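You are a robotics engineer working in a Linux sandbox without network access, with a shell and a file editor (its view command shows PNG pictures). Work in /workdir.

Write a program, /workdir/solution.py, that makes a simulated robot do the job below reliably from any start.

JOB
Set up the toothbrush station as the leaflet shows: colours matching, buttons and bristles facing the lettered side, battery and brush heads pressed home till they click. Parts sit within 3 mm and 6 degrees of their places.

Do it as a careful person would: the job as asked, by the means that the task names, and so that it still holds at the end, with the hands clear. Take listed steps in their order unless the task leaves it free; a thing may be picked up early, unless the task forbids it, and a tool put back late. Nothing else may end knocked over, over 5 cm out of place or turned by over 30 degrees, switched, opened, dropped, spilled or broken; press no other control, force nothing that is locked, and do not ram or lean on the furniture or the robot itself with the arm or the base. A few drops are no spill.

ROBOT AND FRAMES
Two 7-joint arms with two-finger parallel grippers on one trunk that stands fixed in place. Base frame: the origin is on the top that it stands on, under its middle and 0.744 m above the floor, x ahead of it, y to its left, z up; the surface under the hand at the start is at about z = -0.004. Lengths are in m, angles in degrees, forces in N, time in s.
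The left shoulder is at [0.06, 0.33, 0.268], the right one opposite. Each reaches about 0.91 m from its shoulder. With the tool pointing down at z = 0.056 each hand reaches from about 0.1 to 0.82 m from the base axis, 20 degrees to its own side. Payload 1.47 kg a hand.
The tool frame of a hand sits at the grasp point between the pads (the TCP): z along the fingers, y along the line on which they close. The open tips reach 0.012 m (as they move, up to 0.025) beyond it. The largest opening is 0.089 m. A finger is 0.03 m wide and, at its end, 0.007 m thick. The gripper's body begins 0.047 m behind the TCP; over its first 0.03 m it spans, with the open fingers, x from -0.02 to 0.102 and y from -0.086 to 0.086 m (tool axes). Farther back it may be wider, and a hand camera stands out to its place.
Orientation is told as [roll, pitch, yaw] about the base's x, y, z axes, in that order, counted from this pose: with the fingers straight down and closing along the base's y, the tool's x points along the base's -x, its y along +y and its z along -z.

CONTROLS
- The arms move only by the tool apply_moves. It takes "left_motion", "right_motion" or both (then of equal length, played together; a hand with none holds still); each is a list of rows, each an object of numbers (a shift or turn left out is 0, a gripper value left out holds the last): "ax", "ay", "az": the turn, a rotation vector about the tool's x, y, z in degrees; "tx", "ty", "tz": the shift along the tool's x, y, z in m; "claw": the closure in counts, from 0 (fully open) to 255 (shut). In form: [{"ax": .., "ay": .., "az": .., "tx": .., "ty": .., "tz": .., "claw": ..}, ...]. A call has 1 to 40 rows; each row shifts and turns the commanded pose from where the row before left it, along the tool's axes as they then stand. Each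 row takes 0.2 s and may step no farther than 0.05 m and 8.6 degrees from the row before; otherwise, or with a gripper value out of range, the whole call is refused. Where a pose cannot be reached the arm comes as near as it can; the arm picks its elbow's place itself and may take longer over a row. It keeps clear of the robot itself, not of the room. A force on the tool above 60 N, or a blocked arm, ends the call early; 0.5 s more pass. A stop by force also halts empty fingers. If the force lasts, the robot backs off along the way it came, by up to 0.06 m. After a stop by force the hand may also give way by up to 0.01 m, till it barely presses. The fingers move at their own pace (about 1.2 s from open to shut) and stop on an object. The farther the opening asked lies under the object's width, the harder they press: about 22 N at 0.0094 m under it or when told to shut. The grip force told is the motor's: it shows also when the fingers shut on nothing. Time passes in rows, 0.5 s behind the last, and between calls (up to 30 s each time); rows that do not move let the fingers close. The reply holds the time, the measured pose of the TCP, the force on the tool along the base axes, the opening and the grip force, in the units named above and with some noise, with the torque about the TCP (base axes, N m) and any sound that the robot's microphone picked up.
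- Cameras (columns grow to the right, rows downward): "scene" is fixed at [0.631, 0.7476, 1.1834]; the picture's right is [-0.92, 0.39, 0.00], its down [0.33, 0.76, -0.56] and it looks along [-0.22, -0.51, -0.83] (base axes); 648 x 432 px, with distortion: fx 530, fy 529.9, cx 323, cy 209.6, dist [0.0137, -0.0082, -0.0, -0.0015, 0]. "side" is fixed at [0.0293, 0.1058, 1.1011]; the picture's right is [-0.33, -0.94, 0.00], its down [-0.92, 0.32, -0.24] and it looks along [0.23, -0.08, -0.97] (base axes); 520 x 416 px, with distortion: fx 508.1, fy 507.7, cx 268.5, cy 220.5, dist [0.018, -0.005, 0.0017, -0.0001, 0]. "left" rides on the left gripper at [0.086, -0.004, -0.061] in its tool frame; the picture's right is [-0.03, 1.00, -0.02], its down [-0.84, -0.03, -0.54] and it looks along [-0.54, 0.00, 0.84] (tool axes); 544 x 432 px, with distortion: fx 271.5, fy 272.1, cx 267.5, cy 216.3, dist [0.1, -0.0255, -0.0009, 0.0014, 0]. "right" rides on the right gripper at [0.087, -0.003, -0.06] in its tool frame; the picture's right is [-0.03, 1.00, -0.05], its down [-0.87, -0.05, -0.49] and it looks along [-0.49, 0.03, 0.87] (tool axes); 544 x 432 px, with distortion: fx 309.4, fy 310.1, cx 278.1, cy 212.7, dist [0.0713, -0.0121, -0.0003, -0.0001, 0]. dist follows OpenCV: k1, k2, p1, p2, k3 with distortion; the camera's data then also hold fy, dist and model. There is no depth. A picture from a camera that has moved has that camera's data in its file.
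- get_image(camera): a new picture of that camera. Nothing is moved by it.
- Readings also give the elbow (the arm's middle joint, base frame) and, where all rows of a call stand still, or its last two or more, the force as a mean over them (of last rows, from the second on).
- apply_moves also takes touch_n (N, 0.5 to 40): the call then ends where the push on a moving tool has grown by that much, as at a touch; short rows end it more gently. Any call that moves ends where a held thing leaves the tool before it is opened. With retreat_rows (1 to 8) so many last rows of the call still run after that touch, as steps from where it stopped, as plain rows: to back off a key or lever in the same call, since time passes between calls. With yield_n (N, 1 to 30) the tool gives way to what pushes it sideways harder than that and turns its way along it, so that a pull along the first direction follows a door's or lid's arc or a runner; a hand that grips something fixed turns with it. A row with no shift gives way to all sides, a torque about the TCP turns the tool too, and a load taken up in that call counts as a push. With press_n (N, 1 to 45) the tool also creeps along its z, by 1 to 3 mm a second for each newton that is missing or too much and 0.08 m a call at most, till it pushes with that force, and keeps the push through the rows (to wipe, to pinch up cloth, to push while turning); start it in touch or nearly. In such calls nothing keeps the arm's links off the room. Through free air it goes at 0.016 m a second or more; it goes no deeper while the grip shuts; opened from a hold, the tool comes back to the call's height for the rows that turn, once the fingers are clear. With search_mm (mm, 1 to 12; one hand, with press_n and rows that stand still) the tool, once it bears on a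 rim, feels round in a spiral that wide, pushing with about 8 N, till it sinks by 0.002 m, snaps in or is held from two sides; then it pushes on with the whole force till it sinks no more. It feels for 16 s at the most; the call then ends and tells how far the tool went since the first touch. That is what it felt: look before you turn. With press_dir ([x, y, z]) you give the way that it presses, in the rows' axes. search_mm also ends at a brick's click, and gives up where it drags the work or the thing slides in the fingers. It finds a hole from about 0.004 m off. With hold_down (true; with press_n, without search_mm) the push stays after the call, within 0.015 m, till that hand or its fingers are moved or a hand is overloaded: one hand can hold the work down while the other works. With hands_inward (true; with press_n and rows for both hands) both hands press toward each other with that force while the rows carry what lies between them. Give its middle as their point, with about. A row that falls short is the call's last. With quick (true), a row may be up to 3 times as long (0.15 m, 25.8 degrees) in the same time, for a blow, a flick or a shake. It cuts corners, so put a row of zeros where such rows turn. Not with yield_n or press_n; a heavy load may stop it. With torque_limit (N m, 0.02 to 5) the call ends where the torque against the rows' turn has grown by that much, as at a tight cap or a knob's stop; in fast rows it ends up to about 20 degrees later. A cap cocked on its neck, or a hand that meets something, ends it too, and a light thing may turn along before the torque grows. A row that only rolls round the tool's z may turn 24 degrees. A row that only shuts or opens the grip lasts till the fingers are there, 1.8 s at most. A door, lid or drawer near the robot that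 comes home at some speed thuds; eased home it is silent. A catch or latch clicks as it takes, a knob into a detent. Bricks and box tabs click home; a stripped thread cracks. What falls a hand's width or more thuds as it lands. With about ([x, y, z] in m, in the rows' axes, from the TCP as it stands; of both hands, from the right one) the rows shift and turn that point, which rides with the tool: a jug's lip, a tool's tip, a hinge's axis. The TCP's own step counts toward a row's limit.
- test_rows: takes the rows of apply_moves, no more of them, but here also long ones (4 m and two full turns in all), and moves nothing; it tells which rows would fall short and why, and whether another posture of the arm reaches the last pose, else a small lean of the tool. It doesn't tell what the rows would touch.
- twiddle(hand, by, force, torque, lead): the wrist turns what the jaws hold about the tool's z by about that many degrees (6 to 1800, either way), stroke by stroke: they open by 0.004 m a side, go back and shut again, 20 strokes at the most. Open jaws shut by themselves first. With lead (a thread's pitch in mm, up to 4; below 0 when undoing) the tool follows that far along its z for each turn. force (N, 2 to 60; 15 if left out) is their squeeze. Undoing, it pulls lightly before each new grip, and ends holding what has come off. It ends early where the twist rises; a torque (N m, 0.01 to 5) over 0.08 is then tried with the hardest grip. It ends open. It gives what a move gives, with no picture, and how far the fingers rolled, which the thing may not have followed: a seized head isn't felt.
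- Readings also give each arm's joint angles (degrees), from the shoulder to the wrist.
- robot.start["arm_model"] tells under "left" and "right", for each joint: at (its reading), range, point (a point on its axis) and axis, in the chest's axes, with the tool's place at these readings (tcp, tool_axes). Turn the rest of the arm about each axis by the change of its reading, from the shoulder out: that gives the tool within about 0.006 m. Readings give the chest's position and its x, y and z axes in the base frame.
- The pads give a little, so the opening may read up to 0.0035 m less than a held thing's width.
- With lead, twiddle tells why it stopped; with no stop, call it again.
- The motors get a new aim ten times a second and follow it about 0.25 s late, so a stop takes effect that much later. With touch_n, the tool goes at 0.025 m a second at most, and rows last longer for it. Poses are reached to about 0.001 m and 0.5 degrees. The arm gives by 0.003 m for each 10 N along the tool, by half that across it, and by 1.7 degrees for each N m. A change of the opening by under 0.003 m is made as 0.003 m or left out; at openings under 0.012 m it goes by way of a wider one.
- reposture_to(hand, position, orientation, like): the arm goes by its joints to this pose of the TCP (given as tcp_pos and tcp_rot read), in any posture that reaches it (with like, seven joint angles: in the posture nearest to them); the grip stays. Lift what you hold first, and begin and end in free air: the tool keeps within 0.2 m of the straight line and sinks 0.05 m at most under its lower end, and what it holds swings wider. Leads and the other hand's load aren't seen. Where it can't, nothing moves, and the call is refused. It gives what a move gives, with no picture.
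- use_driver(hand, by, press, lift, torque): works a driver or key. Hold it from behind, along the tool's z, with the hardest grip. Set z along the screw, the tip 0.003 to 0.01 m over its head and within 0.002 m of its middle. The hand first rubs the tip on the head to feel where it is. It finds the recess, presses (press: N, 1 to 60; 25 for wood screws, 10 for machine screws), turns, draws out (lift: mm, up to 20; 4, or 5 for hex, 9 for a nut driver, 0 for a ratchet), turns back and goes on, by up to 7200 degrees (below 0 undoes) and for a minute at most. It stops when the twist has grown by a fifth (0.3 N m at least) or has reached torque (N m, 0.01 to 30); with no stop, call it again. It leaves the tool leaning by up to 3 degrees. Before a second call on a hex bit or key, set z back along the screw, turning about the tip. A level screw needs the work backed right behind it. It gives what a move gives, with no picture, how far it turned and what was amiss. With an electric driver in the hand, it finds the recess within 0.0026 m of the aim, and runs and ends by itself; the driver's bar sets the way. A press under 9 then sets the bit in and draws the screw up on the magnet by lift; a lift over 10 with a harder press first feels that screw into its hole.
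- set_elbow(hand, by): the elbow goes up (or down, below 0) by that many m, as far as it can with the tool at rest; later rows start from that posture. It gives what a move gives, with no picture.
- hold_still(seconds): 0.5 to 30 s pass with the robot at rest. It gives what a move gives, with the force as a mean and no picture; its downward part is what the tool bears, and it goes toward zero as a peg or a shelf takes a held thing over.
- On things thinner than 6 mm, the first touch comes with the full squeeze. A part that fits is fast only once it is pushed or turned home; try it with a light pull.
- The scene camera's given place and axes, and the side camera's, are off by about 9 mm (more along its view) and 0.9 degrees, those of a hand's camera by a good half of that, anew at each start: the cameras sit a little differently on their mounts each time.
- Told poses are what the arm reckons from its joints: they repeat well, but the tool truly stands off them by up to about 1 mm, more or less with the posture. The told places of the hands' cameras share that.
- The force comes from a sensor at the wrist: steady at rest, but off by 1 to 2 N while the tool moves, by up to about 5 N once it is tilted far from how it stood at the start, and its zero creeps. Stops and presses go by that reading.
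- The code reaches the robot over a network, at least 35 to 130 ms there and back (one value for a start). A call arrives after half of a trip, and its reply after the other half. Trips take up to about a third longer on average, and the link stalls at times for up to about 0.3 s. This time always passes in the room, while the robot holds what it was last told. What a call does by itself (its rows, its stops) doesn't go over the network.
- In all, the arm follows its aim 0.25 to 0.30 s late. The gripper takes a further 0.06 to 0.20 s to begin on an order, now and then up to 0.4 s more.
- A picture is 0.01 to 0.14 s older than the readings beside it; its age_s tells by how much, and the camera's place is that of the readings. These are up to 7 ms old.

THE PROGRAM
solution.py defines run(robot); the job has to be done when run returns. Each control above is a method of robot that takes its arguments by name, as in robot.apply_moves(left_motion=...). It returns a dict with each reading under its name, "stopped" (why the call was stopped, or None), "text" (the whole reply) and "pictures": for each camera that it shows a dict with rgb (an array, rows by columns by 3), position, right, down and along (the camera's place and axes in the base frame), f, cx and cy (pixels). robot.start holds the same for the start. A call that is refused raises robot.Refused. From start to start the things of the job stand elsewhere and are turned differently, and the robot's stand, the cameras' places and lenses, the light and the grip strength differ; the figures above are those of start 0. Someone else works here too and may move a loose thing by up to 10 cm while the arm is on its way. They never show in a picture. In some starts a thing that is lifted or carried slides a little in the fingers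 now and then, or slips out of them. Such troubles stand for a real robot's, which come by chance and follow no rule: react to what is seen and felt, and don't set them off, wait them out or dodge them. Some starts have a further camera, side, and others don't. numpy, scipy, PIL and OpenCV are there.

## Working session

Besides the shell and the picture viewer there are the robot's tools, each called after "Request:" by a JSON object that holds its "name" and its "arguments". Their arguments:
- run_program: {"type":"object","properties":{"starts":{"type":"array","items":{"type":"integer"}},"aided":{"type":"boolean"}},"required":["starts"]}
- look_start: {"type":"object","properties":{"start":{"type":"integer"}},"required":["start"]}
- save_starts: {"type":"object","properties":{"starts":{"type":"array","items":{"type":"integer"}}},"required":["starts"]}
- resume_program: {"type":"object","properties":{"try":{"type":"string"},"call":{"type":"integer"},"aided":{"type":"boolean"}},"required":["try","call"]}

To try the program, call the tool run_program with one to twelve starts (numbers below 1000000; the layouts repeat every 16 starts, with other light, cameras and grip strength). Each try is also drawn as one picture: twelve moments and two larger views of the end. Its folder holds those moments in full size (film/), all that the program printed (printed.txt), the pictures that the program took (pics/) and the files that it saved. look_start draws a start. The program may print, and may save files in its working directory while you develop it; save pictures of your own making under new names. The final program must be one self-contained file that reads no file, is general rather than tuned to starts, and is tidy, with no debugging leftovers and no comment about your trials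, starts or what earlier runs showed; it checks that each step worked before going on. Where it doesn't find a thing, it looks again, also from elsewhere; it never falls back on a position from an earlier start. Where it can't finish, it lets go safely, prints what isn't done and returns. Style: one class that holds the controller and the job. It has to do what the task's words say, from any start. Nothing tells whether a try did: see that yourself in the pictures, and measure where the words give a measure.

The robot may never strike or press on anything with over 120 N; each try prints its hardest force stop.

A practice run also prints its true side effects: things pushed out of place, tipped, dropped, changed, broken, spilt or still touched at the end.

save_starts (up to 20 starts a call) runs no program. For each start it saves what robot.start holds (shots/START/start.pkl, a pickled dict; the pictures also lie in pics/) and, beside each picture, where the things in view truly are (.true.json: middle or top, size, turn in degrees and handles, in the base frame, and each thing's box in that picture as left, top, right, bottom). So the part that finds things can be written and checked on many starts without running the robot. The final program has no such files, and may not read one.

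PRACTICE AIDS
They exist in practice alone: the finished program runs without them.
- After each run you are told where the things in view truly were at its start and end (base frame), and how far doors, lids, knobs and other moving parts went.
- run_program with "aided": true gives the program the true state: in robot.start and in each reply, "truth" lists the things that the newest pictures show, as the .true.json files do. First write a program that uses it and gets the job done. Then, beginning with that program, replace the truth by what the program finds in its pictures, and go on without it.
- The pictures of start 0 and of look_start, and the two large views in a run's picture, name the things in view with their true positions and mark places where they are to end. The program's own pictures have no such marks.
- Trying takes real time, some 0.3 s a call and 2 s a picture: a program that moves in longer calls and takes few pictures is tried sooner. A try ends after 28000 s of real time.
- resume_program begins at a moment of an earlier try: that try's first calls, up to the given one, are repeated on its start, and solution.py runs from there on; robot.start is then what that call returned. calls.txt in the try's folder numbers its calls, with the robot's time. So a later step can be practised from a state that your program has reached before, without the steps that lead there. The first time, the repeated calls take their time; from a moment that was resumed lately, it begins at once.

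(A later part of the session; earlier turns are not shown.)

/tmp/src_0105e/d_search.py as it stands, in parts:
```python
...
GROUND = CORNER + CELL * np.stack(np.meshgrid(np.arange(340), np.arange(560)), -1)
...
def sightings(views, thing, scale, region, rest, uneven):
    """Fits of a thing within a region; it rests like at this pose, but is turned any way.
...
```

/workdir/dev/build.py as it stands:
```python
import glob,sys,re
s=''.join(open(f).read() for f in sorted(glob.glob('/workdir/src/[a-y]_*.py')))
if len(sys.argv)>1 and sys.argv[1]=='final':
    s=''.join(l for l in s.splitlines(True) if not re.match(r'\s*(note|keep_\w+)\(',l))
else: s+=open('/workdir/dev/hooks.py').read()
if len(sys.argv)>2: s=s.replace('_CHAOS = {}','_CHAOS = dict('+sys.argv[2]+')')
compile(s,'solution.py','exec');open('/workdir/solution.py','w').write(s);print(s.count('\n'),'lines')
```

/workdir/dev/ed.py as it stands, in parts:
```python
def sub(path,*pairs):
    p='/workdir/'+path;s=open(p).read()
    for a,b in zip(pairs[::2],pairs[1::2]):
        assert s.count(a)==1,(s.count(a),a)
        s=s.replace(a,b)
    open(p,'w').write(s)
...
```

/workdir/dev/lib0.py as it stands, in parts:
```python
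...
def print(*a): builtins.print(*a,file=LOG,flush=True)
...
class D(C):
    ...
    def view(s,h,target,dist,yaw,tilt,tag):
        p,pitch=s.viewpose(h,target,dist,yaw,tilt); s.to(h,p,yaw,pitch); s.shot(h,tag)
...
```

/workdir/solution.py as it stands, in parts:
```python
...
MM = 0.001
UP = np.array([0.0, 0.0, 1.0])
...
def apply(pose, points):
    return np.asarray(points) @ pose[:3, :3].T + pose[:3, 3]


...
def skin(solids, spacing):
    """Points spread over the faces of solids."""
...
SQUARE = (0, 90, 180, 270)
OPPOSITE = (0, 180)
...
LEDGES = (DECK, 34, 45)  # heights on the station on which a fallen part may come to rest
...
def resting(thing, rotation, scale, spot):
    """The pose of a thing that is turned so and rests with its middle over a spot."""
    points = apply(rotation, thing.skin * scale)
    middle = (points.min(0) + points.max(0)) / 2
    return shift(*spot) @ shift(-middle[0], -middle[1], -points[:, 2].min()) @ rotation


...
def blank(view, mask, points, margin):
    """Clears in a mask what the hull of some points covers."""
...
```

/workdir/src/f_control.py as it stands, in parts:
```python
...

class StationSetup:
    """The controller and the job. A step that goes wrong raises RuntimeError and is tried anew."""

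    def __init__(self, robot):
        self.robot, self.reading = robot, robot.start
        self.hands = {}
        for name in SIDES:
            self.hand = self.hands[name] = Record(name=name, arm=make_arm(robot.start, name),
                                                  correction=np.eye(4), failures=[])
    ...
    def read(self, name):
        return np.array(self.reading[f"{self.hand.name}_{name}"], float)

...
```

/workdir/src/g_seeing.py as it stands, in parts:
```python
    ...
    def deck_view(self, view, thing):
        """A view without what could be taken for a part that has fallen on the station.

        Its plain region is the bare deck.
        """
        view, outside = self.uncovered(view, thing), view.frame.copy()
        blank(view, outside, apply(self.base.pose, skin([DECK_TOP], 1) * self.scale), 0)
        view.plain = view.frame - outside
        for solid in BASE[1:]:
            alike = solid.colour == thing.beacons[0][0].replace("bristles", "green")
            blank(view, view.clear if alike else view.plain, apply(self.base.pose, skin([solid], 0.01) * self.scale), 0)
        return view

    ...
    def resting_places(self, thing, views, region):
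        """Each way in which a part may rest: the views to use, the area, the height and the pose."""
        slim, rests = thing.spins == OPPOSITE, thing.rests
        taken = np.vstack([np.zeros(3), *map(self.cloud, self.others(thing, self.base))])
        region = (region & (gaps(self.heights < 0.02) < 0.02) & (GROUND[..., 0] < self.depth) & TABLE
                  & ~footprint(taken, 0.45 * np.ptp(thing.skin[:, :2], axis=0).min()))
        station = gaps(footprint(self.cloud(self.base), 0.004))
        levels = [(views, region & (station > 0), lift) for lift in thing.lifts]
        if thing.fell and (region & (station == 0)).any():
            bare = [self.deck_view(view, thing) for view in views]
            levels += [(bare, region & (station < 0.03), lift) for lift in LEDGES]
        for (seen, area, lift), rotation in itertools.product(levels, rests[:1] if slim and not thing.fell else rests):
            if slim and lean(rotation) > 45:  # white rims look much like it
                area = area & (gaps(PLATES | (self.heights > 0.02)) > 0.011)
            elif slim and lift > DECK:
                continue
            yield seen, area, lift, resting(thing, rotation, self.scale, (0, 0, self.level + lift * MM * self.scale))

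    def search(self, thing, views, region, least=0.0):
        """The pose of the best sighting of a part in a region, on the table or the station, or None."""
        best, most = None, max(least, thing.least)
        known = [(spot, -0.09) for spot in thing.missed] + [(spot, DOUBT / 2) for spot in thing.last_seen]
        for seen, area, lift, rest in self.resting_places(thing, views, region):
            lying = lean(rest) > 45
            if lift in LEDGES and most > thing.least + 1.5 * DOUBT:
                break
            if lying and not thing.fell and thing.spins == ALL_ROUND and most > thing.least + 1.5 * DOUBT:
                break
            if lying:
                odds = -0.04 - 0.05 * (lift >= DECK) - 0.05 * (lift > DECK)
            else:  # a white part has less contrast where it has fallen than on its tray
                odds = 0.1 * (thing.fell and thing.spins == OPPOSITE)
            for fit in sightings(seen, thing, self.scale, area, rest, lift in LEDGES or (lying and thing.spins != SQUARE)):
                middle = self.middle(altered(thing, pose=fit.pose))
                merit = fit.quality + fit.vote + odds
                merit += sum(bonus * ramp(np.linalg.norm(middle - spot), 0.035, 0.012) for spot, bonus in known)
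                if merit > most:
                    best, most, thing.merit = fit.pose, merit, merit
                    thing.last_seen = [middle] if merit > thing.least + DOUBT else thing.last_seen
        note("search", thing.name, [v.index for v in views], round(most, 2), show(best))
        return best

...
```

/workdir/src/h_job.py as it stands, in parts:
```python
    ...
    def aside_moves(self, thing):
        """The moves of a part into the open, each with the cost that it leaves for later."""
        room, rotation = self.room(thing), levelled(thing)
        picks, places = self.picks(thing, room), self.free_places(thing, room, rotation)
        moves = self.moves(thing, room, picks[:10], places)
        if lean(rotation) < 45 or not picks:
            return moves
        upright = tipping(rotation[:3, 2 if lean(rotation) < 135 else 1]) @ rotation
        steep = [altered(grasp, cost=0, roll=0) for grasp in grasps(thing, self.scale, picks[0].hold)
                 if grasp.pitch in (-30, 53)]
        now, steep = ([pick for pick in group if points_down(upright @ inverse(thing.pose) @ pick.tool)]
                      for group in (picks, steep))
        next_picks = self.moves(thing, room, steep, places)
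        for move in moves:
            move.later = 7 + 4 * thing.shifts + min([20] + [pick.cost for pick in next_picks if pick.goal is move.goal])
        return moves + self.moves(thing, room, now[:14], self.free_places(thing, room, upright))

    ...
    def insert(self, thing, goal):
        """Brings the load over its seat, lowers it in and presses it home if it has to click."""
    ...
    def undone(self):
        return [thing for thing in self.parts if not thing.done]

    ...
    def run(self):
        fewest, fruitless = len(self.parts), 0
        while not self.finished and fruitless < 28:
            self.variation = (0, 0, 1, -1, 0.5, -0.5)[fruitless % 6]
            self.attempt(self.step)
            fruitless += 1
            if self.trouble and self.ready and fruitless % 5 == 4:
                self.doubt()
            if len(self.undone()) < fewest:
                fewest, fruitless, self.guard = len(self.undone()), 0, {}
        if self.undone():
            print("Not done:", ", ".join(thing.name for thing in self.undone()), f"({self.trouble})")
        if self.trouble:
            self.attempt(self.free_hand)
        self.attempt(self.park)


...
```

View /workdir/viz/v.png

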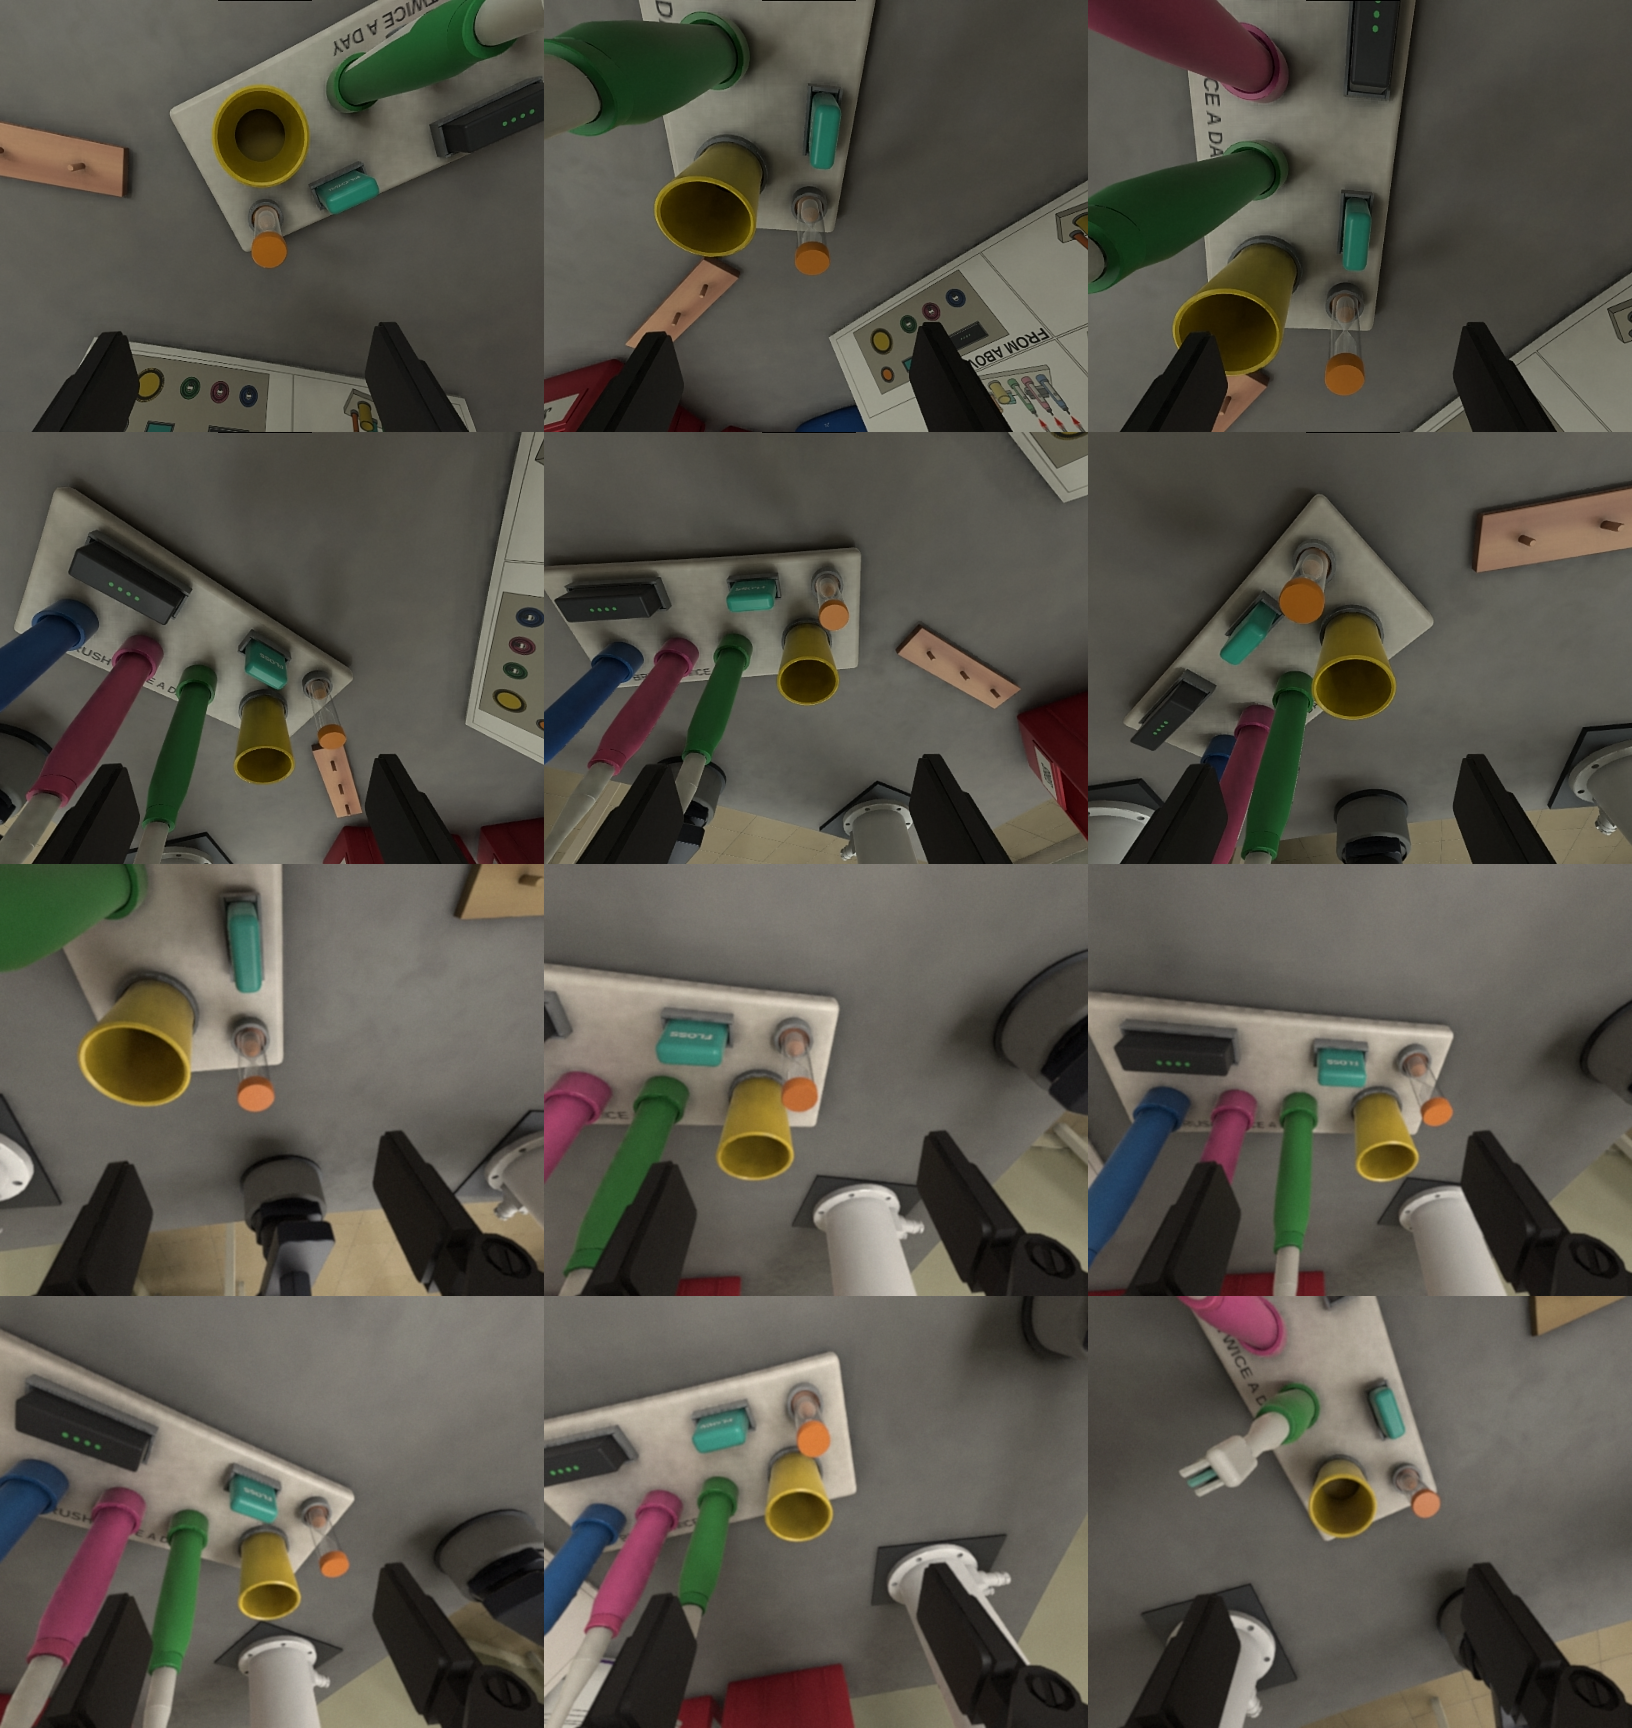

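```bash
cd /workdir && cat src/a_geometry.py; sed -n 1,180p src/c_vision.py
```

```text
"""Sets up the toothbrush station in the leaflet's order.

Everything is located by fitting the outlines of simple solids to the pictures of the hand
cameras, whose mounts are first calibrated on the station base. Poses are 4 x 4 matrices in the
robot's base frame, in metres. A thing's own frame has its origin in the middle of its foot,
z up and its front (lettering, button, bristles) toward -y.
"""
import itertools
import re
from types import SimpleNamespace as Record

import cv2
import numpy as np
from scipy import ndimage
from scipy.spatial import cKDTree
from scipy.spatial.transform import Rotation

MM = 0.001
UP = np.array([0.0, 0.0, 1.0])
SIDES = {"left": 1, "right": -1}
UNSEEN = "unseen"  # the colour of a solid that hides others but whose own outline is not used


# ---------------------------------------------------------------- poses

def shift(x=0.0, y=0.0, z=0.0):
    pose = np.eye(4)
    pose[:3, 3] = x, y, z
    return pose


def turn(axis, degrees):
    i, j = {"x": (1, 2), "y": (2, 0), "z": (0, 1)}[axis]
    cos, sin = np.cos(np.radians(degrees)), np.sin(np.radians(degrees))
    pose = np.eye(4)
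    pose[i, i], pose[i, j], pose[j, i], pose[j, j] = cos, -sin, sin, cos
    return pose


def twist(step):
    """The pose made of a shift step[:3] and a rotation vector step[3:6]."""
    pose = shift(*step[:3])
    pose[:3, :3] = Rotation.from_rotvec(step[3:6]).as_matrix()
    return pose


def untwist(pose):
    return np.r_[pose[:3, 3], Rotation.from_matrix(pose[:3, :3]).as_rotvec()]


def inverse(pose):
    return np.linalg.inv(pose)


def apply(pose, points):
    return np.asarray(points) @ pose[:3, :3].T + pose[:3, 3]


def placed(pose, position):
    pose = pose.copy()
    pose[:3, 3] = position
    return pose


def raised(pose, height):
    return shift(z=height) @ pose


def apart(first, second):
    """The distance and the angle (degrees) between two poses."""
    step = untwist(inverse(first) @ second)
    return np.linalg.norm(step[:3]), np.degrees(np.linalg.norm(step[3:]))


def stepped(poses, length, angle):
    """The poses after the first, with more put in between so that no step is too long."""
    result = []
    for first, second in zip(poses, poses[1:]):
        count = int(max(np.divide(apart(first, second), (length, angle)))) + 1
        step = untwist(inverse(first) @ second) / count
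        result += [first @ twist(step * (i + 1)) for i in range(count)]
    return result


def wrap(degrees):
    return (degrees + 180.0) % 360.0 - 180.0


def heading(vector):
    return np.degrees(np.arctan2(vector[1], vector[0]))


def lean(pose):
    return np.degrees(np.arccos(np.clip(pose[2, 2], -1, 1)))


def tipping(vector):
    """The shortest turn that makes a vector point up."""
    return twist(np.r_[0, 0, 0, unit(np.cross(vector, UP)) * np.arccos(np.clip(vector[2], -1, 1))])


def squared(pose):
    """A pose's rotation, with its steepest axis made plumb."""
    axis = np.abs(pose[2, :3]).argmax()
    return tipping(pose[:3, axis] * np.sign(pose[2, axis])) @ placed(pose, (0, 0, 0))


def unit(vectors):
    return vectors / np.maximum(np.linalg.norm(vectors, axis=-1, keepdims=True), 1e-12)


def altered(record, **changes):
    return Record(**{**vars(record), **changes})


def tool_pose(position, yaw, pitch=0.0):
    """Fingers down, the camera looking toward yaw; a positive pitch raises the camera."""
    return shift(*position) @ turn("z", yaw) @ turn("y", pitch + 180)


# ---------------------------------------------------------------- solids (given in mm)

def lathe(colour, profile, at=(0, 0), bore=0.0):
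    """A turned solid; the profile lists (height, radius) from the bottom up."""
    z, r = np.array(profile, float).T * MM
    return Record(form="lathe", colour=colour, at=np.array([*at, 0]) * MM, z=z, r=r, bore=bore * MM)


def block(colour, x, y, z, rounding=0.0):
    """A box over the ranges x, y and z, with rounded edges."""
    low, high = np.sort(np.array([x, y, z], float), axis=1).T * MM
    return Record(form="block", colour=colour, at=(low + high) / 2, half=(high - low) / 2,
                  rounding=rounding * MM)


def panel(colour, radius, half_angle, z):
    """A patch on the front of a cylinder, left out of the cylinder's colour."""
    return Record(form="panel", colour=colour, at=np.zeros(3), r=radius * MM,
                  angle=np.radians(half_angle), z=np.array(z) * MM)


def pocket(at, half_x, half_y, wall, z):
    """Four walls round a rectangular opening."""
    x, y = at
    long = (x - half_x - wall, x + half_x + wall)
    short = (y - half_y, y + half_y)
    return ([block("grey", long, (y + s * half_y, y + s * (half_y + wall)), z) for s in (-1, 1)]
            + [block("grey", (x + s * half_x, x + s * (half_x + wall)), short, z) for s in (-1, 1)])


def distance(solid, points):
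    """How far points lie outside a solid (below zero inside)."""
    p = points - solid.at
    if solid.form == "block":
        q = np.abs(p) - solid.half + solid.rounding
        x, y, z = q[..., 0], q[..., 1], q[..., 2]
        outside = np.sqrt(np.maximum(x, 0) ** 2 + np.maximum(y, 0) ** 2 + np.maximum(z, 0) ** 2)
        return outside + np.minimum(np.maximum(np.maximum(x, y), z), 0) - solid.rounding
    if solid.form == "panel":
        return np.ones(p.shape[:-1])
    rho, z = np.hypot(p[..., 0], p[..., 1]), p[..., 2]
    radial = rho - np.interp(z, solid.z, solid.r)
    if solid.bore:
        radial = np.maximum(radial, solid.bore - rho)
    return np.maximum(radial, np.maximum(solid.z[0] - z, z - solid.z[-1]))


def fractions(length, spacing):
    count = max(1, int(round(length / spacing)))
    return (np.arange(count) + 0.5) / count


def around(angles, radius, z):
    angles, radius, z = np.broadcast_arrays(angles, radius, z)
    return np.stack([radius * np.cos(angles), radius * np.sin(angles), z], -1)


def grazing(solid, points, first, second, eye):
    """The points of an edge between two faces where only one shows, and the outward normals.

    Of a grey wall only the upright faces stand out from the deck.
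    """
    a = np.sum(first * (eye - points), -1, keepdims=True)
    b = np.sum(second * (eye - points), -1, keepdims=True)
    shows = [(facing > 0) * (np.abs(other[..., 2:]) if solid.colour == "grey" else 1)
             for facing, other in ((a, second), (b, first))]
    keep = (shows[0] != shows[1])[:, 0]
    return points[keep], unit((shows[0] - shows[1]) * (a * second - b * first))[keep]


def lathe_contours(solid, eye, spacing):
    corners = np.array([(solid.bore, solid.z[0]), *zip(solid.r, solid.z), (solid.bore, solid.z[-1])])
    sides = np.roll(corners, -1, 0) - corners
    normals = unit(np.stack([sides[:, 1], -sides[:, 0]], 1))
    reach, bearing = np.hypot(eye[0], eye[1]), np.arctan2(eye[1], eye[0])
    for i, (r, z) in enumerate(corners):
        if r == 0:
            continue
        angles = 2 * np.pi * fractions(2 * np.pi * r, spacing)
        yield grazing(solid, around(angles, r, z), around(angles, *normals[i - 1]),
                      around(angles, *normals[i]), eye)
        out, up = normals[i]
        level = out * r - up * (eye[2] - z)
        if abs(level) < abs(out) * reach:
            along = corners[i] + np.outer(fractions(np.hypot(*sides[i]), spacing), sides[i])
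            for sign in (-1, 1):
                angles = np.full(len(along), bearing + sign * np.arccos(level / (out * reach)))
                yield around(angles, *along.T), around(angles, out, up)


def block_contours(solid, eye, spacing):
    half, axes = solid.half - solid.rounding, np.eye(3)
    for k, a, b in itertools.product(range(3), (-1, 1), (-1, 1)):
        first, second = a * axes[k - 1], b * axes[k - 2]
        along = np.outer(2 * fractions(2 * half[k], spacing) - 1, axes[k])
        edge = (along + first + second) * half
        points, normals = grazing(solid, edge, first, second, eye)
        yield points + solid.rounding * normals, normals
        if solid.colour == "dark" and min(unit(eye - edge[0]) @ np.c_[first, second]) > 0.25:
            normals = np.tile(unit(np.cross(axes[k], eye - edge[0])), (len(edge), 1))
            yield edge + solid.rounding * unit(first + second), normals


def panel_contours(solid, eye, spacing):
    height = solid.z[1] - solid.z[0]
    z = solid.z[0] + height * fractions(height, spacing)
    for sign in (-1, 1):
        angles = np.full(len(z), sign * solid.angle - np.pi / 2)
        points = around(angles, solid.r, z)
        seen = np.sum(around(angles, 1, 0) * unit((eye - points) * [1, 1, 0]), 1) > 0.4
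        yield points[seen], sign * unit(np.cross(eye - points, UP))[seen]
    angles = solid.angle * (2 * fractions(2 * solid.angle * solid.r, spacing) - 1) - np.pi / 2
    for sign, z in zip((-1, 1), solid.z):
        points = around(angles, solid.r, z)
        seen = np.sum(around(angles, 1, 0) * unit(eye - points), 1) > 0.3
        normals = sign * unit(np.cross(around(angles + np.pi / 2, 1, 0), eye - points))
        yield points[seen], normals[seen]


CONTOURS = {"lathe": lathe_contours, "block": block_contours, "panel": panel_contours}


def outline(solids, eye, spacing):
    """Points, outward normals and colours of the borders that show from the eye."""
    pieces = [(p + s.at, n, np.full(len(p), i)) for i, s in enumerate(solids)
              if s.colour != UNSEEN and not hasattr(s, "backdrop")
              for p, n in CONTOURS[s.form](s, eye - s.at, spacing)]
    points, normals, owners = (np.concatenate(column) for column in zip(*pieces))
    colours = np.array([s.colour for s in solids])[owners]
    merges = np.array([s.form != "panel" and s.colour != "grey" for s in solids])[owners]
    steps = np.r_[0.5, 1.5:15:1.5, 15:48:3] * MM
    start = (points + 0.7 * MM * normals)[:, None]
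    ray = unit(eye - points)[:, None] * steps[:, None]
    keep = np.ones(len(points), bool)
    for index, solid in enumerate(solids):
        near = keep & (distance(solid, points) < steps[-1]) & ((owners != index) | (solid.form == "lathe"))
        keep[near] = distance(solid, start[near] + ray[near]).min(1, initial=1) > 0
        alike = near & keep & (colours == solid.colour) & merges
        keep[alike] = distance(solid, start[alike] - ray[alike]).min(1, initial=1) > 0
    return points[keep], normals[keep], colours[keep]


def skin(solids, spacing):
    """Points spread over the faces of solids."""
    clouds = []
    for solid in solids:
        if solid.form == "block":
            axes = [np.linspace(-1, 1, int(2 * h / spacing) + 2) for h in solid.half]
            grid = np.stack(np.meshgrid(*axes), -1).reshape(-1, 3)
            clouds.append(solid.at + solid.half * grid[np.abs(grid).max(1) == 1])
        elif solid.form == "lathe":
            heights = np.linspace(solid.z[0], solid.z[-1], int(np.ptp(solid.z) / spacing) + 2)
            rings = [(np.interp(z, solid.z, solid.r), z) for z in heights]
            rings += [(r, solid.z[-1]) for r in np.arange(solid.bore, solid.r[-1], spacing)]
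            for r, z in rings:
                angles = 2 * np.pi * fractions(2 * np.pi * r + 4 * spacing, spacing)
                clouds.append(solid.at + around(angles, r, z))
    return np.concatenate(clouds)


# ---------------------------------------------------------------- pictures

def camera_pose(picture):
    pose = shift(*picture["position"])
    axes = np.array([picture["right"], picture["down"], picture["along"]], float).T
    pose[:3, :3] = Rotation.from_matrix(axes).as_matrix()
    return pose


def make_view(picture, hand):
    """A picture freed of lens distortion and colour cast, with its camera."""
    rgb = np.asarray(picture["rgb"], np.float32)
    lens = np.array([[picture["f"], 0, picture["cx"]],
                     [0, picture.get("fy", picture["f"]), picture["cy"]], [0, 0, 1]], float)
    maps = cv2.initUndistortRectifyMap(lens, np.array(picture.get("dist", np.zeros(5)), float),
                                       None, lens, rgb.shape[1::-1], cv2.CV_32FC1)
    image = cv2.GaussianBlur(cv2.remap(rgb, *maps, cv2.INTER_CUBIC), (0, 0), 0.6).clip(0, 255)
    frame = cv2.remap(np.ones(rgb.shape[:2], np.uint8), *maps, cv2.INTER_NEAREST)
    frame = cv2.erode(frame, np.ones((7, 7), np.uint8), borderValue=0)
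    pixels = cv2.blur(rgb, (5, 5))[::5, ::5].reshape(-1, 3) + 1
    greys = pixels[(pixels.min(1) > 0.6 * pixels.max(1)) & (pixels.max(1) > 40)]
    if len(greys) > 100:
        image /= np.median(greys / greys.mean(1, keepdims=True), axis=0)
    told = camera_pose(picture)
    return Record(hand=hand, image=image, lens=lens, told=told, pose=told, frame=frame,
                  clear=frame, plain=frame, maps={})


def project(view, points):
    """Pixels and depths of points of the base frame."""
    q = (points - view.pose[:3, 3]) @ view.pose[:3, :3] @ view.lens.T
    return q[..., :2] / np.maximum(q[..., 2:], 1e-3), q[..., 2]


def sample(image, pixels):
    pixels = np.atleast_3d(pixels.T).T.astype(np.float32)
    return cv2.remap(image, pixels[..., 0], pixels[..., 1], cv2.INTER_LINEAR)


def blank(view, mask, points, margin):
    """Clears in a mask what the hull of some points covers."""
    pixels, depths = project(view, points)
    pixels = pixels[depths > 0.01]
    if len(pixels) > 2:
        hull = cv2.convexHull(np.round(pixels).astype(np.int32))
        cv2.fillConvexPoly(mask, hull, 0)
        cv2.polylines(mask, [hull], True, 0, 2 * margin + 1)


def ramp(values, low, high):
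    return np.clip((values - low) / (high - low), 0, 1)


def colour_map(view, colour):
    """How much each pixel is of a colour; for "light" and "dark" only differences count."""
    if colour not in view.maps:
        view.maps[colour] = colour_amounts(view, colour).astype(np.float32)
    return view.maps[colour]


def colour_amounts(view, colour):
    if colour in TINTS:
        tint = view.image @ np.float32(TINTS[colour])
        return ramp(tint - cv2.GaussianBlur(tint, (0, 0), 6).clip(0), 0.25, 1)
    hue, saturation, value = cv2.split(cv2.cvtColor(view.image, cv2.COLOR_RGB2HSV))
    saturation *= value / (value + 8)
    if colour in HUES:
        middle, width, vivid = HUES[colour]
        return ramp(np.abs(wrap(hue - middle)), width + 8, width) * ramp(saturation, vivid / 2, vivid)
    if colour == "white":
        return ramp(saturation, 0.34, 0.2)
    if colour == "black":
        darker = cv2.morphologyEx(colour_map(view, "dark"), cv2.MORPH_TOPHAT, np.ones((75, 75)))
        return (ramp(darker, 0.3, 1.3) * colour_map(view, "white") + colour_map(view, "dim")) / 2
    if colour == "pale":
        lighter = cv2.morphologyEx(colour_map(view, "light"), cv2.MORPH_TOPHAT, np.ones((31, 31)))
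        return ramp(lighter, 0.7, 4) * colour_map(view, "white")
    if colour == "bristles":
        beside = cv2.dilate(colour_map(view, "pale"), np.ones((11, 11)))
        return colour_map(view, "stripe") * (0.3 + 0.7 * beside) * ramp(np.abs(hue - 160), 70, 45)
    if colour in ("table", "dim"):
        return plain_grey(view)[colour == "dim"]
    if colour == "light":
        return 4 * np.log(view.image[..., 1:].mean(2) + 10)
    return -4 * np.log(value + 10)


def plain_grey(view):
    """The table, which is large, smooth and colourless, and the other greys that are no lighter."""
    shade = cv2.GaussianBlur(colour_map(view, "dark"), (0, 0), 0.9)
    edges = cv2.morphologyEx(shade, cv2.MORPH_GRADIENT, np.ones((3, 3)))
    grey = (colour_map(view, "white") > 0.5) & (view.clear > 0)
    smooth = ndimage.binary_erosion(grey & (edges < max(0.25, 3 * np.median(edges))), iterations=2)
    labels, _ = ndimage.label(smooth)
    sizes = np.bincount(labels.ravel(), smooth.ravel())
    shades = np.bincount(labels.ravel(), (shade * smooth).ravel()) / np.maximum(sizes, 1)
    usual = shades[sizes.argmax()]
    table = ((sizes > 0.04 * smooth.size) & (shades > usual - 1.2))[labels]
    table = ndimage.binary_dilation(table, iterations=4)
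    return table, ndimage.binary_opening(grey & ~table & (shade > usual - 0.3), iterations=3)


# ---------------------------------------------------------------- fitting outlines

def border_profiles(view, solids, pose, scale, reach):
    """Looks for colour borders across a thing's expected outline, up to reach (m) to each side."""
    eye = apply(inverse(pose), view.pose[:3, 3]) / scale
    pixel = np.linalg.norm(eye) / view.lens[0, 0]
    points, normals, colours = outline(solids, eye, max(1.2 * MM, 2.5 * pixel))
    points, normals = apply(pose, points * scale), normals @ pose[:3, :3].T
    pixels, depths = project(view, points)
    seen = (depths > 0.02) & (sample(view.clear, pixels)[0] > 0) if len(points) else depths > 0
    if seen.sum() < 6:
        return None
    share = seen.mean()
    points, normals, colours, pixels, depths = (
        a[seen] for a in (points, normals, colours, pixels, depths))
    across = normals @ view.pose[:3, :2]
    gain = view.lens[0, 0] / depths / np.linalg.norm(across, axis=1)
    half = int(np.clip(2 * reach * np.median(gain), 6, 60)) + 4
    lines = pixels[:, None] + unit(across)[:, None] * (np.arange(-half, half + 1) / 2)[:, None]
    rgb = sample(view.image, lines)
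    step = np.linalg.norm(rgb[:, :-6] - rgb[:, 6:], axis=2)
    contrast = step / (0.3 * (rgb[:, 3:-3].mean(2) + 10))
    for colour in set(colours) - {"any"}:
        amount = sample(colour_map(view, colour), lines[colours == colour])
        fall = 1.3 * (amount[:, :-6] - amount[:, 6:])
        contrast[colours == colour] = np.abs(fall) if colour == "dark" else fall
    contrast = (contrast.clip(0, 1) * sample(view.clear, lines)[:, 3:-3])[:, 1:-1]
    slope = np.linalg.norm(rgb[:, 4:-2] - rgb[:, 2:-4], axis=2) + 1e-6
    before, here, after = slope[:, :-2], slope[:, 1:-1], slope[:, 2:]
    peak = (here >= before) & (here > after)
    strength = peak * contrast * (here / ndimage.maximum_filter1d(here, 7, axis=1)) ** 2
    fine = peak * (before - after) / np.minimum(before - 2 * here + after, -1e-6) / 2
    offsets = (np.arange(4 - half, half - 3) + fine) / 2
    return Record(view=view, points=points, pull=normals * gain[:, None], contrast=contrast,
                  strength=strength, offsets=offsets, share=share)


def motion_rows(profile, pivot):
    """How each outline point moves across its border (pixels) with a shift and a turn."""
    return np.hstack([profile.pull, np.cross(profile.points - pivot, profile.pull)])


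def nearest_borders(profile, expected, window):
    weights = profile.strength * np.exp(-0.5 * ((profile.offsets - expected[:, None]) / window) ** 2)
    best = np.arange(len(weights)), weights.argmax(1)
    return profile.offsets[best], weights[best]


def best_guess(profiles, rows, spread):
    """The best of many trial steps, judged by the contrast along the outline."""
    random = np.random.default_rng(0)
    best = np.zeros(len(spread))
    for width in (1.0, 0.3):
        trials = best + width * spread * random.normal(size=(400, len(spread)))
        trials[0] = best
        score = 0.0
        for profile, row in zip(profiles, rows):
            table = np.pad(profile.contrast, ((0, 0), (1, 1)))
            index = np.rint(2 * row @ trials.T).astype(int) + table.shape[1] // 2
            score = score + np.take_along_axis(table, index.clip(0, table.shape[1] - 1), 1).sum(0)
        doubt = np.sum((trials / np.maximum(spread, 1e-9)) ** 2, 1)
        best = trials[np.argmax(score * (1 - 0.004 * doubt))]
    return best


def settle(profiles, rows, spread, step, drift, windows):
    """Least squares onto the nearest borders; drift is how far the fit has left its prior."""
    stiffness = 3.0 / np.maximum(spread, 1e-9) ** 2
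    matrix = np.vstack(rows)
    for window in windows:
        found = [nearest_borders(p, row @ step, window) for p, row in zip(profiles, rows)]
        offsets, weights = (np.concatenate(column) for column in zip(*found))
        weighted = matrix.T * weights / window ** 2
        step = np.linalg.solve(weighted @ matrix + np.diag(stiffness),
                               weighted @ offsets - stiffness * drift)
    return step
```

```bash
cd /workdir && cat src/d_search.py
```

```text
# ---------------------------------------------------------------- finding things

DOUBT = 0.3  # a sighting is sure when it scores so much more than it must
CELL = 0.0025
CORNER = np.array([0.0, -0.7])
GROUND = CORNER + CELL * np.stack(np.meshgrid(np.arange(340), np.arange(560)), -1)
PLATES = (np.abs(np.abs(GROUND) - (0.06, 0.33)) < 0.09).all(2)  # under the arms' pedestals
TABLE = ((np.linalg.norm(np.abs(GROUND) - (0.06, 0.33), axis=2) > 0.07)
         & (np.linalg.norm(GROUND, axis=2) > 0.055) & (np.abs(GROUND[..., 1]) < np.minimum(0.42 + GROUND[..., 0], 0.64)))


def sweep(views, colour, z):
    """A colour's amount in each view over the ground grid on the level z, and where it is seen."""
    grid = np.array([[CELL, 0, CORNER[0]], [0, CELL, CORNER[1]], [0, 0, z], [0, 0, 1]])
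    size, flags = GROUND.shape[1::-1], cv2.INTER_LINEAR | cv2.WARP_INVERSE_MAP
    for view in views:
        warp = view.lens @ inverse(view.pose)[:3] @ grid
        ahead = GROUND @ view.pose[:2, 2] + (z * UP - view.pose[:3, 3]) @ view.pose[:3, 2] > 0.03
        seen = (cv2.warpPerspective(view.clear, warp, size, flags=flags) * ahead).astype(np.float32)
        yield cv2.warpPerspective(colour_map(view, colour), warp, size, flags=flags) * seen, seen


def footprint(points, margin):
    """The cells of the ground grid that lie within a margin of points."""
    cells = np.rint((points[:, :2] - CORNER) / CELL).astype(int)
    cells = cells[((cells >= 0) & (cells < GROUND.shape[1::-1])).all(1)]
    mask = np.zeros(GROUND.shape[:2], bool)
    mask[cells[:, 1], cells[:, 0]] = True
    return gaps(mask) <= margin


def gaps(mask):
    """For each cell of the ground grid, the distance to the nearest cell of a mask."""
    return cv2.distanceTransform((~mask).astype(np.uint8), cv2.DIST_L2, 5) * CELL


def peaks(votes, least, region, count):
    """The cells in a region where votes over the ground grid are highest."""
    cells = np.argwhere((votes == ndimage.maximum_filter(votes, 9)) & (votes > least) & region)
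    return sorted(map(tuple, cells), key=lambda cell: -votes[cell])[:count]


def spots(views, colour, size, region, z, count):
    """The places where the views agree best on a blob of this colour and size, with their votes."""
    total, weight = 0.0, 0.7
    for amount, seen in sweep(views, colour, z):
        inner, outer = (cv2.blur(amount, (width, width)) / (cv2.blur(seen, (width, width)) + 1e-3)
                        for width in (int(0.8 * size / CELL) | 1, int(3 * size / CELL) | 1))
        total, weight = total + np.sqrt(np.clip(inner - outer, 0, 1)) * seen, weight + seen
    votes = cv2.GaussianBlur(total / weight, (0, 0), 0.2 * size / CELL)
    return [(GROUND[cell], votes[cell]) for cell in peaks(votes, 0.12, region, count)]


def line_mean(cells, yaw, near, far):
    """The mean of a grid's cells along a line, from near to far on both sides of each cell."""
    half = int(far / CELL) + 1
    kernel = np.zeros((2 * half + 1, 2 * half + 1), np.float32)
    line = around(np.radians([[yaw], [yaw + 180]]), np.linspace(near, far, 60), 0)
    np.add.at(kernel, tuple(np.rint(half + line / CELL).astype(int).T[1::-1]), 1)
    return cv2.filter2D(np.float32(cells), -1, kernel / kernel.sum())


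def streaks(views, length, region, z):
    """The places, votes and headings of the best slim white streaks of this length."""
    shown = [(np.where(seen > 0.99, light, np.nan), white)
             for (light, seen), (white, _) in zip(sweep(views, "light", z), sweep(views, "white", z))]
    votes = []
    for yaw in range(0, 180, 10):
        across, ridges = around(np.radians(yaw + 90), 0.008 / CELL, 0)[:2], []
        for light, white in shown:
            beside = (cv2.warpAffine(light, np.c_[np.eye(2), side * across], light.shape[::-1]) for side in (-1, 1))
            ridges.append(white * np.clip((light - np.maximum(*beside)) / 0.7, -0.3, 1))
        total, weight = np.nansum(ridges, 0), np.isfinite(ridges).sum(0)
        along, beyond = (line_mean(total, yaw, *span) / (line_mean(weight, yaw, *span) + 0.7)
                         for span in length * np.array([(0, 0.48), (0.55, 0.7)]))
        votes.append(along - beyond.clip(0))
    yaws, votes = 10 * np.argmax(votes, 0), np.max(votes, 0)
    return [(GROUND[cell], min(votes[cell], 0.6), yaws[cell]) for cell in peaks(votes, 0.2, region, 4)]


def in_sight(view, points):
    pixels, depths = project(view, points)
    return (depths > 0.02) & (sample(view.clear, pixels)[0] > 0)


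def best_views(views, points, count):
    """The nearest views that show a fair part of some points."""
    showing = [view for view in views if in_sight(view, points).mean() > 0.3]
    return sorted(showing, key=lambda view: np.linalg.norm(view.pose[:3, 3] - points.mean(0)))[:count]


def mark_evidence(views, thing, pose, scale):
    """Above zero where a thing's mark shows at this pose, below zero where it is missed."""
    if thing.mark is None:
        return 0.0
    colour, points, normal = thing.mark
    total = 0.0
    for view, spin in itertools.product(views, {0, 180} & set(thing.twins)):
        face = pose @ turn("z", spin)
        places = apply(face, points * scale)
        facing = unit(view.pose[:3, 3] - places[0]) @ face[:3, :3] @ normal
        if facing > 0.2 and in_sight(view, places).all():
            amounts = sample(colour_map(view, colour), project(view, places)[0])
            total += facing * (np.percentile(amounts, 92 if colour in TINTS else 40) - 0.25)
    return total / max(len(views), 1)


def faced(views, thing, pose, scale):
    """A pose that is rolled so that the thing's panel, if it has one, lies where its colour is missing."""
    for solid in (solid for solid in thing.solids if solid.form == "panel"):
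        angles, votes = np.radians(np.arange(-90, 270, 2)), 0.0
        rings = apply(pose, around(angles, solid.r - MM, solid.z[1] + MM * np.c_[[-20, -7, 6]]) * scale)
        for view in views:
            facing = np.cos(angles - np.radians(heading(apply(inverse(pose), view.pose[:3, 3]))))
            low, high, above = sample(colour_map(view, solid.colour), project(view, rings)[0])
            votes += ramp(facing, 0.2, 0.7) * in_sight(view, rings).all(0) * (above - 2 * np.maximum(low, high))
        scores = (ndimage.uniform_filter1d(votes, int(np.degrees(solid.angle)) | 1, mode="wrap")
                  + 0.1 * ndimage.gaussian_filter1d(votes, 25, mode="wrap"))
        pose = pose @ turn("z", 2 * scores.argmax())
    return pose


def right_way_up(views, thing, fit, scale):
    """Of a fit and its upside-down twin, the one that the outline and the thing's mark speak for."""
    if lean(fit.pose) < 45 and not (thing.mark and thing.mark[2][2]):
        return fit
    twin = fit.pose @ shift(z=thing.length * scale) @ turn("y", 180)
    twin = fit_pose(views, thing.solids, faced(views, thing, twin, scale), scale, (1.5, 1.5, 0, 0, 0, 1))
    return max(fit, twin, key=lambda fit: fit.quality + 4 * mark_evidence(views, thing, fit.pose, scale))


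def guesses(views, thing, scale, region, rest):
    """For each place where a thing may rest: a point of it there, its vote and rough poses."""
    lying, yaws = lean(rest) > 45, range(0, 360, 30)
    if abs(rest[2, 2]) > 0.5:
        yaws = yaws[:1] if thing.spins == ALL_ROUND else yaws[:12 // len(thing.twins)]
    for colour, point in thing.beacons:
        beacon = apply(rest, point * scale)
        pose = shift(*-beacon[:2]) @ rest
        if colour != "white":
            size = 7 * MM if colour == "bristles" else thing.girth * scale
            count = 4 if colour in HUES else 3 if colour == "bristles" and lying else 8
            for spot, vote in spots(views, colour, size, region, beacon[2], count):
                yield point * scale, vote, [shift(*spot) @ turn("z", yaw) @ pose for yaw in yaws]
        elif lying:
            plain = [altered(view, clear=view.clear * view.plain) for view in views]
            for spot, vote, yaw in streaks(plain, thing.length * scale, region, beacon[2]):
                yield point * scale, vote, [shift(*spot) @ turn("z", yaw + end) @ pose @ shift(z=along)
                                            for end in (-90, 90) for along in (-0.008, 0, 0.008)]


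def sightings(views, thing, scale, region, rest, uneven):
    """Fits of a thing within a region; it rests like at this pose, but is turned any way.

    Where the thing or the ground is uneven, it may lie aslant.
    """
    variants = [np.eye(4), *(thing.variants if lean(rest) > 45 or thing.spins == SQUARE else ())]
    for pivot, vote, poses in guesses(views, thing, scale, region, rest):
        slack, turning = 2 + 100 * thing.girth * scale, len(poses) > 1 or len(thing.twins) == 1
        spread = np.array([slack, slack, 0, 0, 0, 12 * turning])
        near = best_views(views, apply(poses[0], thing.skin[::7] * scale if uneven else [pivot]), 5)
        best = best_fit(fit_pose(near[:3], thing.solids, pose, scale, spread, pivot, rounds=1) for pose in poses)
        start = faced(near, thing, best.pose, scale)
        fit = best_fit(fit_pose(near, thing.solids, start @ variant, scale, spread / 2, pivot)
                       for variant in (variants if best.quality > 0.25 else variants[:1]))
        if uneven and fit.quality > 0.25:
            aslant = best_fit(fit_pose(near, thing.solids, start, scale, (2, 2, 4, 7, 7, 3), pivot)
                              for start in (fit.pose, raised(fit.pose, 0.006)))
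            fit = aslant if aslant.quality > fit.quality + 0.12 else fit
        yield altered(right_way_up(near, thing, fit, scale), vote=vote)


def find_base(views, level):
    """A rough pose of the station base, from its row of coloured sockets."""
    best, least = None, 0.03
    for (first, _), (middle, _), (last, _) in itertools.product(
            *(spots(views, colour, 0.04, True, level + 0.035, 8) for colour in SOCKETS)):
        error = (np.linalg.norm(middle - (first + last) / 2)
                 + abs(np.linalg.norm(last - first) - 0.115))
        if error < least:
            least = error
            best = (shift(*(first + middle + last) / 3, level) @ turn("z", heading(last - first))
                    @ shift(*-np.array(SOCKETS["pink"]) * MM))
    return best


def clutter(views, level, known):
    """Heights that are enough for all else on the table, outside the known cells.

    What is narrow is taken to be flat, what is bulky to be tall, and paper to lean back.
    """
    table, dim, white = (amount / (seen + 0.3) for amount, seen in (
        np.sum(list(sweep(views, colour, level)), axis=0) for colour in ("table", "dim", "white")))
    labels, _ = ndimage.label((table + 0.45 * dim > 0.22) | known)
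    covered = labels != np.bincount(labels[labels > 0]).argmax()
    covered &= ~known
    bulky = covered & (gaps(gaps(~covered) > 0.04) < 0.058)
    paper = cv2.blur(white * bulky, (15, 15)) > 0.6 * cv2.blur(bulky * 1.0, (15, 15))
    tall = np.where(paper, np.minimum(0.03 + 2.5 * gaps(~bulky), 0.29), 0.29)
    return np.where(bulky, tall, 0.012 * covered)
```

```bash
cd /workdir && python dev/build.py final && awk 'length>118{print FILENAME": "FNR": "length}' src/*.py | head -20; grep -n -i -E "note|keep_|truth|start [0-9]|debug|show\(|where\(\)" solution.py | head; python -m pyflakes solution.py 2>&1 | head
```

```text
2079 lines
src/d_search.py: 9: 121
src/g_seeing.py: 55: 120
src/g_seeing.py: 107: 233
src/g_seeing.py: 164: 119
src/g_seeing.py: 185: 123
src/g_seeing.py: 250: 120
src/h_job.py: 97: 120
src/h_job.py: 158: 175
src/h_job.py: 314: 125
src/h_job.py: 386: 170
python3.13: No module named pyflakes
```

```bash
cd /workdir && cat > /tmp/e2.py <<'EOF'
import sys; sys.path.insert(0,'/workdir/dev')
from ed import *
sub('src/d_search.py','''TABLE = ((np.linalg.norm(np.abs(GROUND) - (0.06, 0.33), axis=2) > 0.07)
         & (np.linalg.norm(GROUND, axis=2) > 0.055) & (np.abs(GROUND[..., 1]) < np.minimum(0.42 + GROUND[..., 0], 0.64)))
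''','''TABLE = ((np.linalg.norm(np.abs(GROUND) - (0.06, 0.33), axis=2) > 0.07)
         & (np.linalg.norm(GROUND, axis=2) > 0.055)
         & (np.abs(GROUND[..., 1]) < np.minimum(0.42 + GROUND[..., 0], 0.64)))
''')
sub('src/g_seeing.py','''            blank(view, view.clear if alike else view.plain, apply(self.base.pose, skin([solid], 0.01) * self.scale), 0)
''','''            points = apply(self.base.pose, skin([solid], 0.01) * self.scale)
            blank(view, view.clear if alike else view.plain, points, 0)
''','''        slim, rests = thing.spins == OPPOSITE, thing.rests
''','''        slim = thing.spins == OPPOSITE
        rests = thing.rests[:1] if slim and not thing.fell else thing.rests
''','''itertools.product(levels, rests[:1] if slim and not thing.fell else rests):''','''itertools.product(levels, rests):''',
'''            yield seen, area, lift, resting(thing, rotation, self.scale, (0, 0, self.level + lift * MM * self.scale))
''','''            floor = self.level + lift * MM * self.scale
            yield seen, area, lift, resting(thing, rotation, self.scale, floor * UP)
''','''            for fit in sightings(seen, thing, self.scale, area, rest, lift in LEDGES or (lying and thing.spins != SQUARE)):
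''','''            uneven = lift in LEDGES or (lying and thing.spins != SQUARE)
            for fit in sightings(seen, thing, self.scale, area, rest, uneven):
''')
sub('src/h_job.py','''            move.later = 7 + 4 * thing.shifts + min([20] + [pick.cost for pick in next_picks if pick.goal is move.goal])
''','''            next_cost = min([20] + [pick.cost for pick in next_picks if pick.goal is move.goal])
            move.later = 7 + 4 * thing.shifts + next_cost
''','''fruitless < 28:''','''fruitless < PATIENCE:''','''            print("Not done:", ", ".join(thing.name for thing in self.undone()), f"({self.trouble})")
''','''            print("Not done:", ", ".join(thing.name for thing in self.undone()), f"({self.trouble})")
        elif not self.finished:
            print(f"Not done: the last look at the station ({self.trouble})")
''')
sub('src/f_control.py','''class StationSetup:''','''PATIENCE = 28  # steps in a row that may bring no part home


class StationSetup:''')
EOF
python /tmp/e2.py && python dev/build.py final && python - <<'EOF'
import ast,re
s=open('/workdir/solution.py').read();t=ast.parse(s)
names=[n.name for n in ast.walk(t) if isinstance(n,ast.FunctionDef)]+[x.id for n in t.body if isinstance(n,ast.Assign) for x in ast.walk(n.targets[0]) if isinstance(x,ast.Name)]
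print([n for n in names if len(re.findall(r'\b'+n+r'\b',s))<2])
for f in ast.walk(t):
    if isinstance(f,ast.FunctionDef):
        st={x.id for x in ast.walk(f) if isinstance(x,ast.Name) and isinstance(x.ctx,ast.Store)}|{a.arg for a in f.args.args}
        ld={x.id for x in ast.walk(f) if isinstance(x,ast.Name) and isinstance(x.ctx,ast.Load)}
        if st-ld-{'_','self'}: print(f.name,st-ld-{'_'})
EOF
cp solution.py /tmp/final_a.py
```

```text
2090 lines
['__init__']
```

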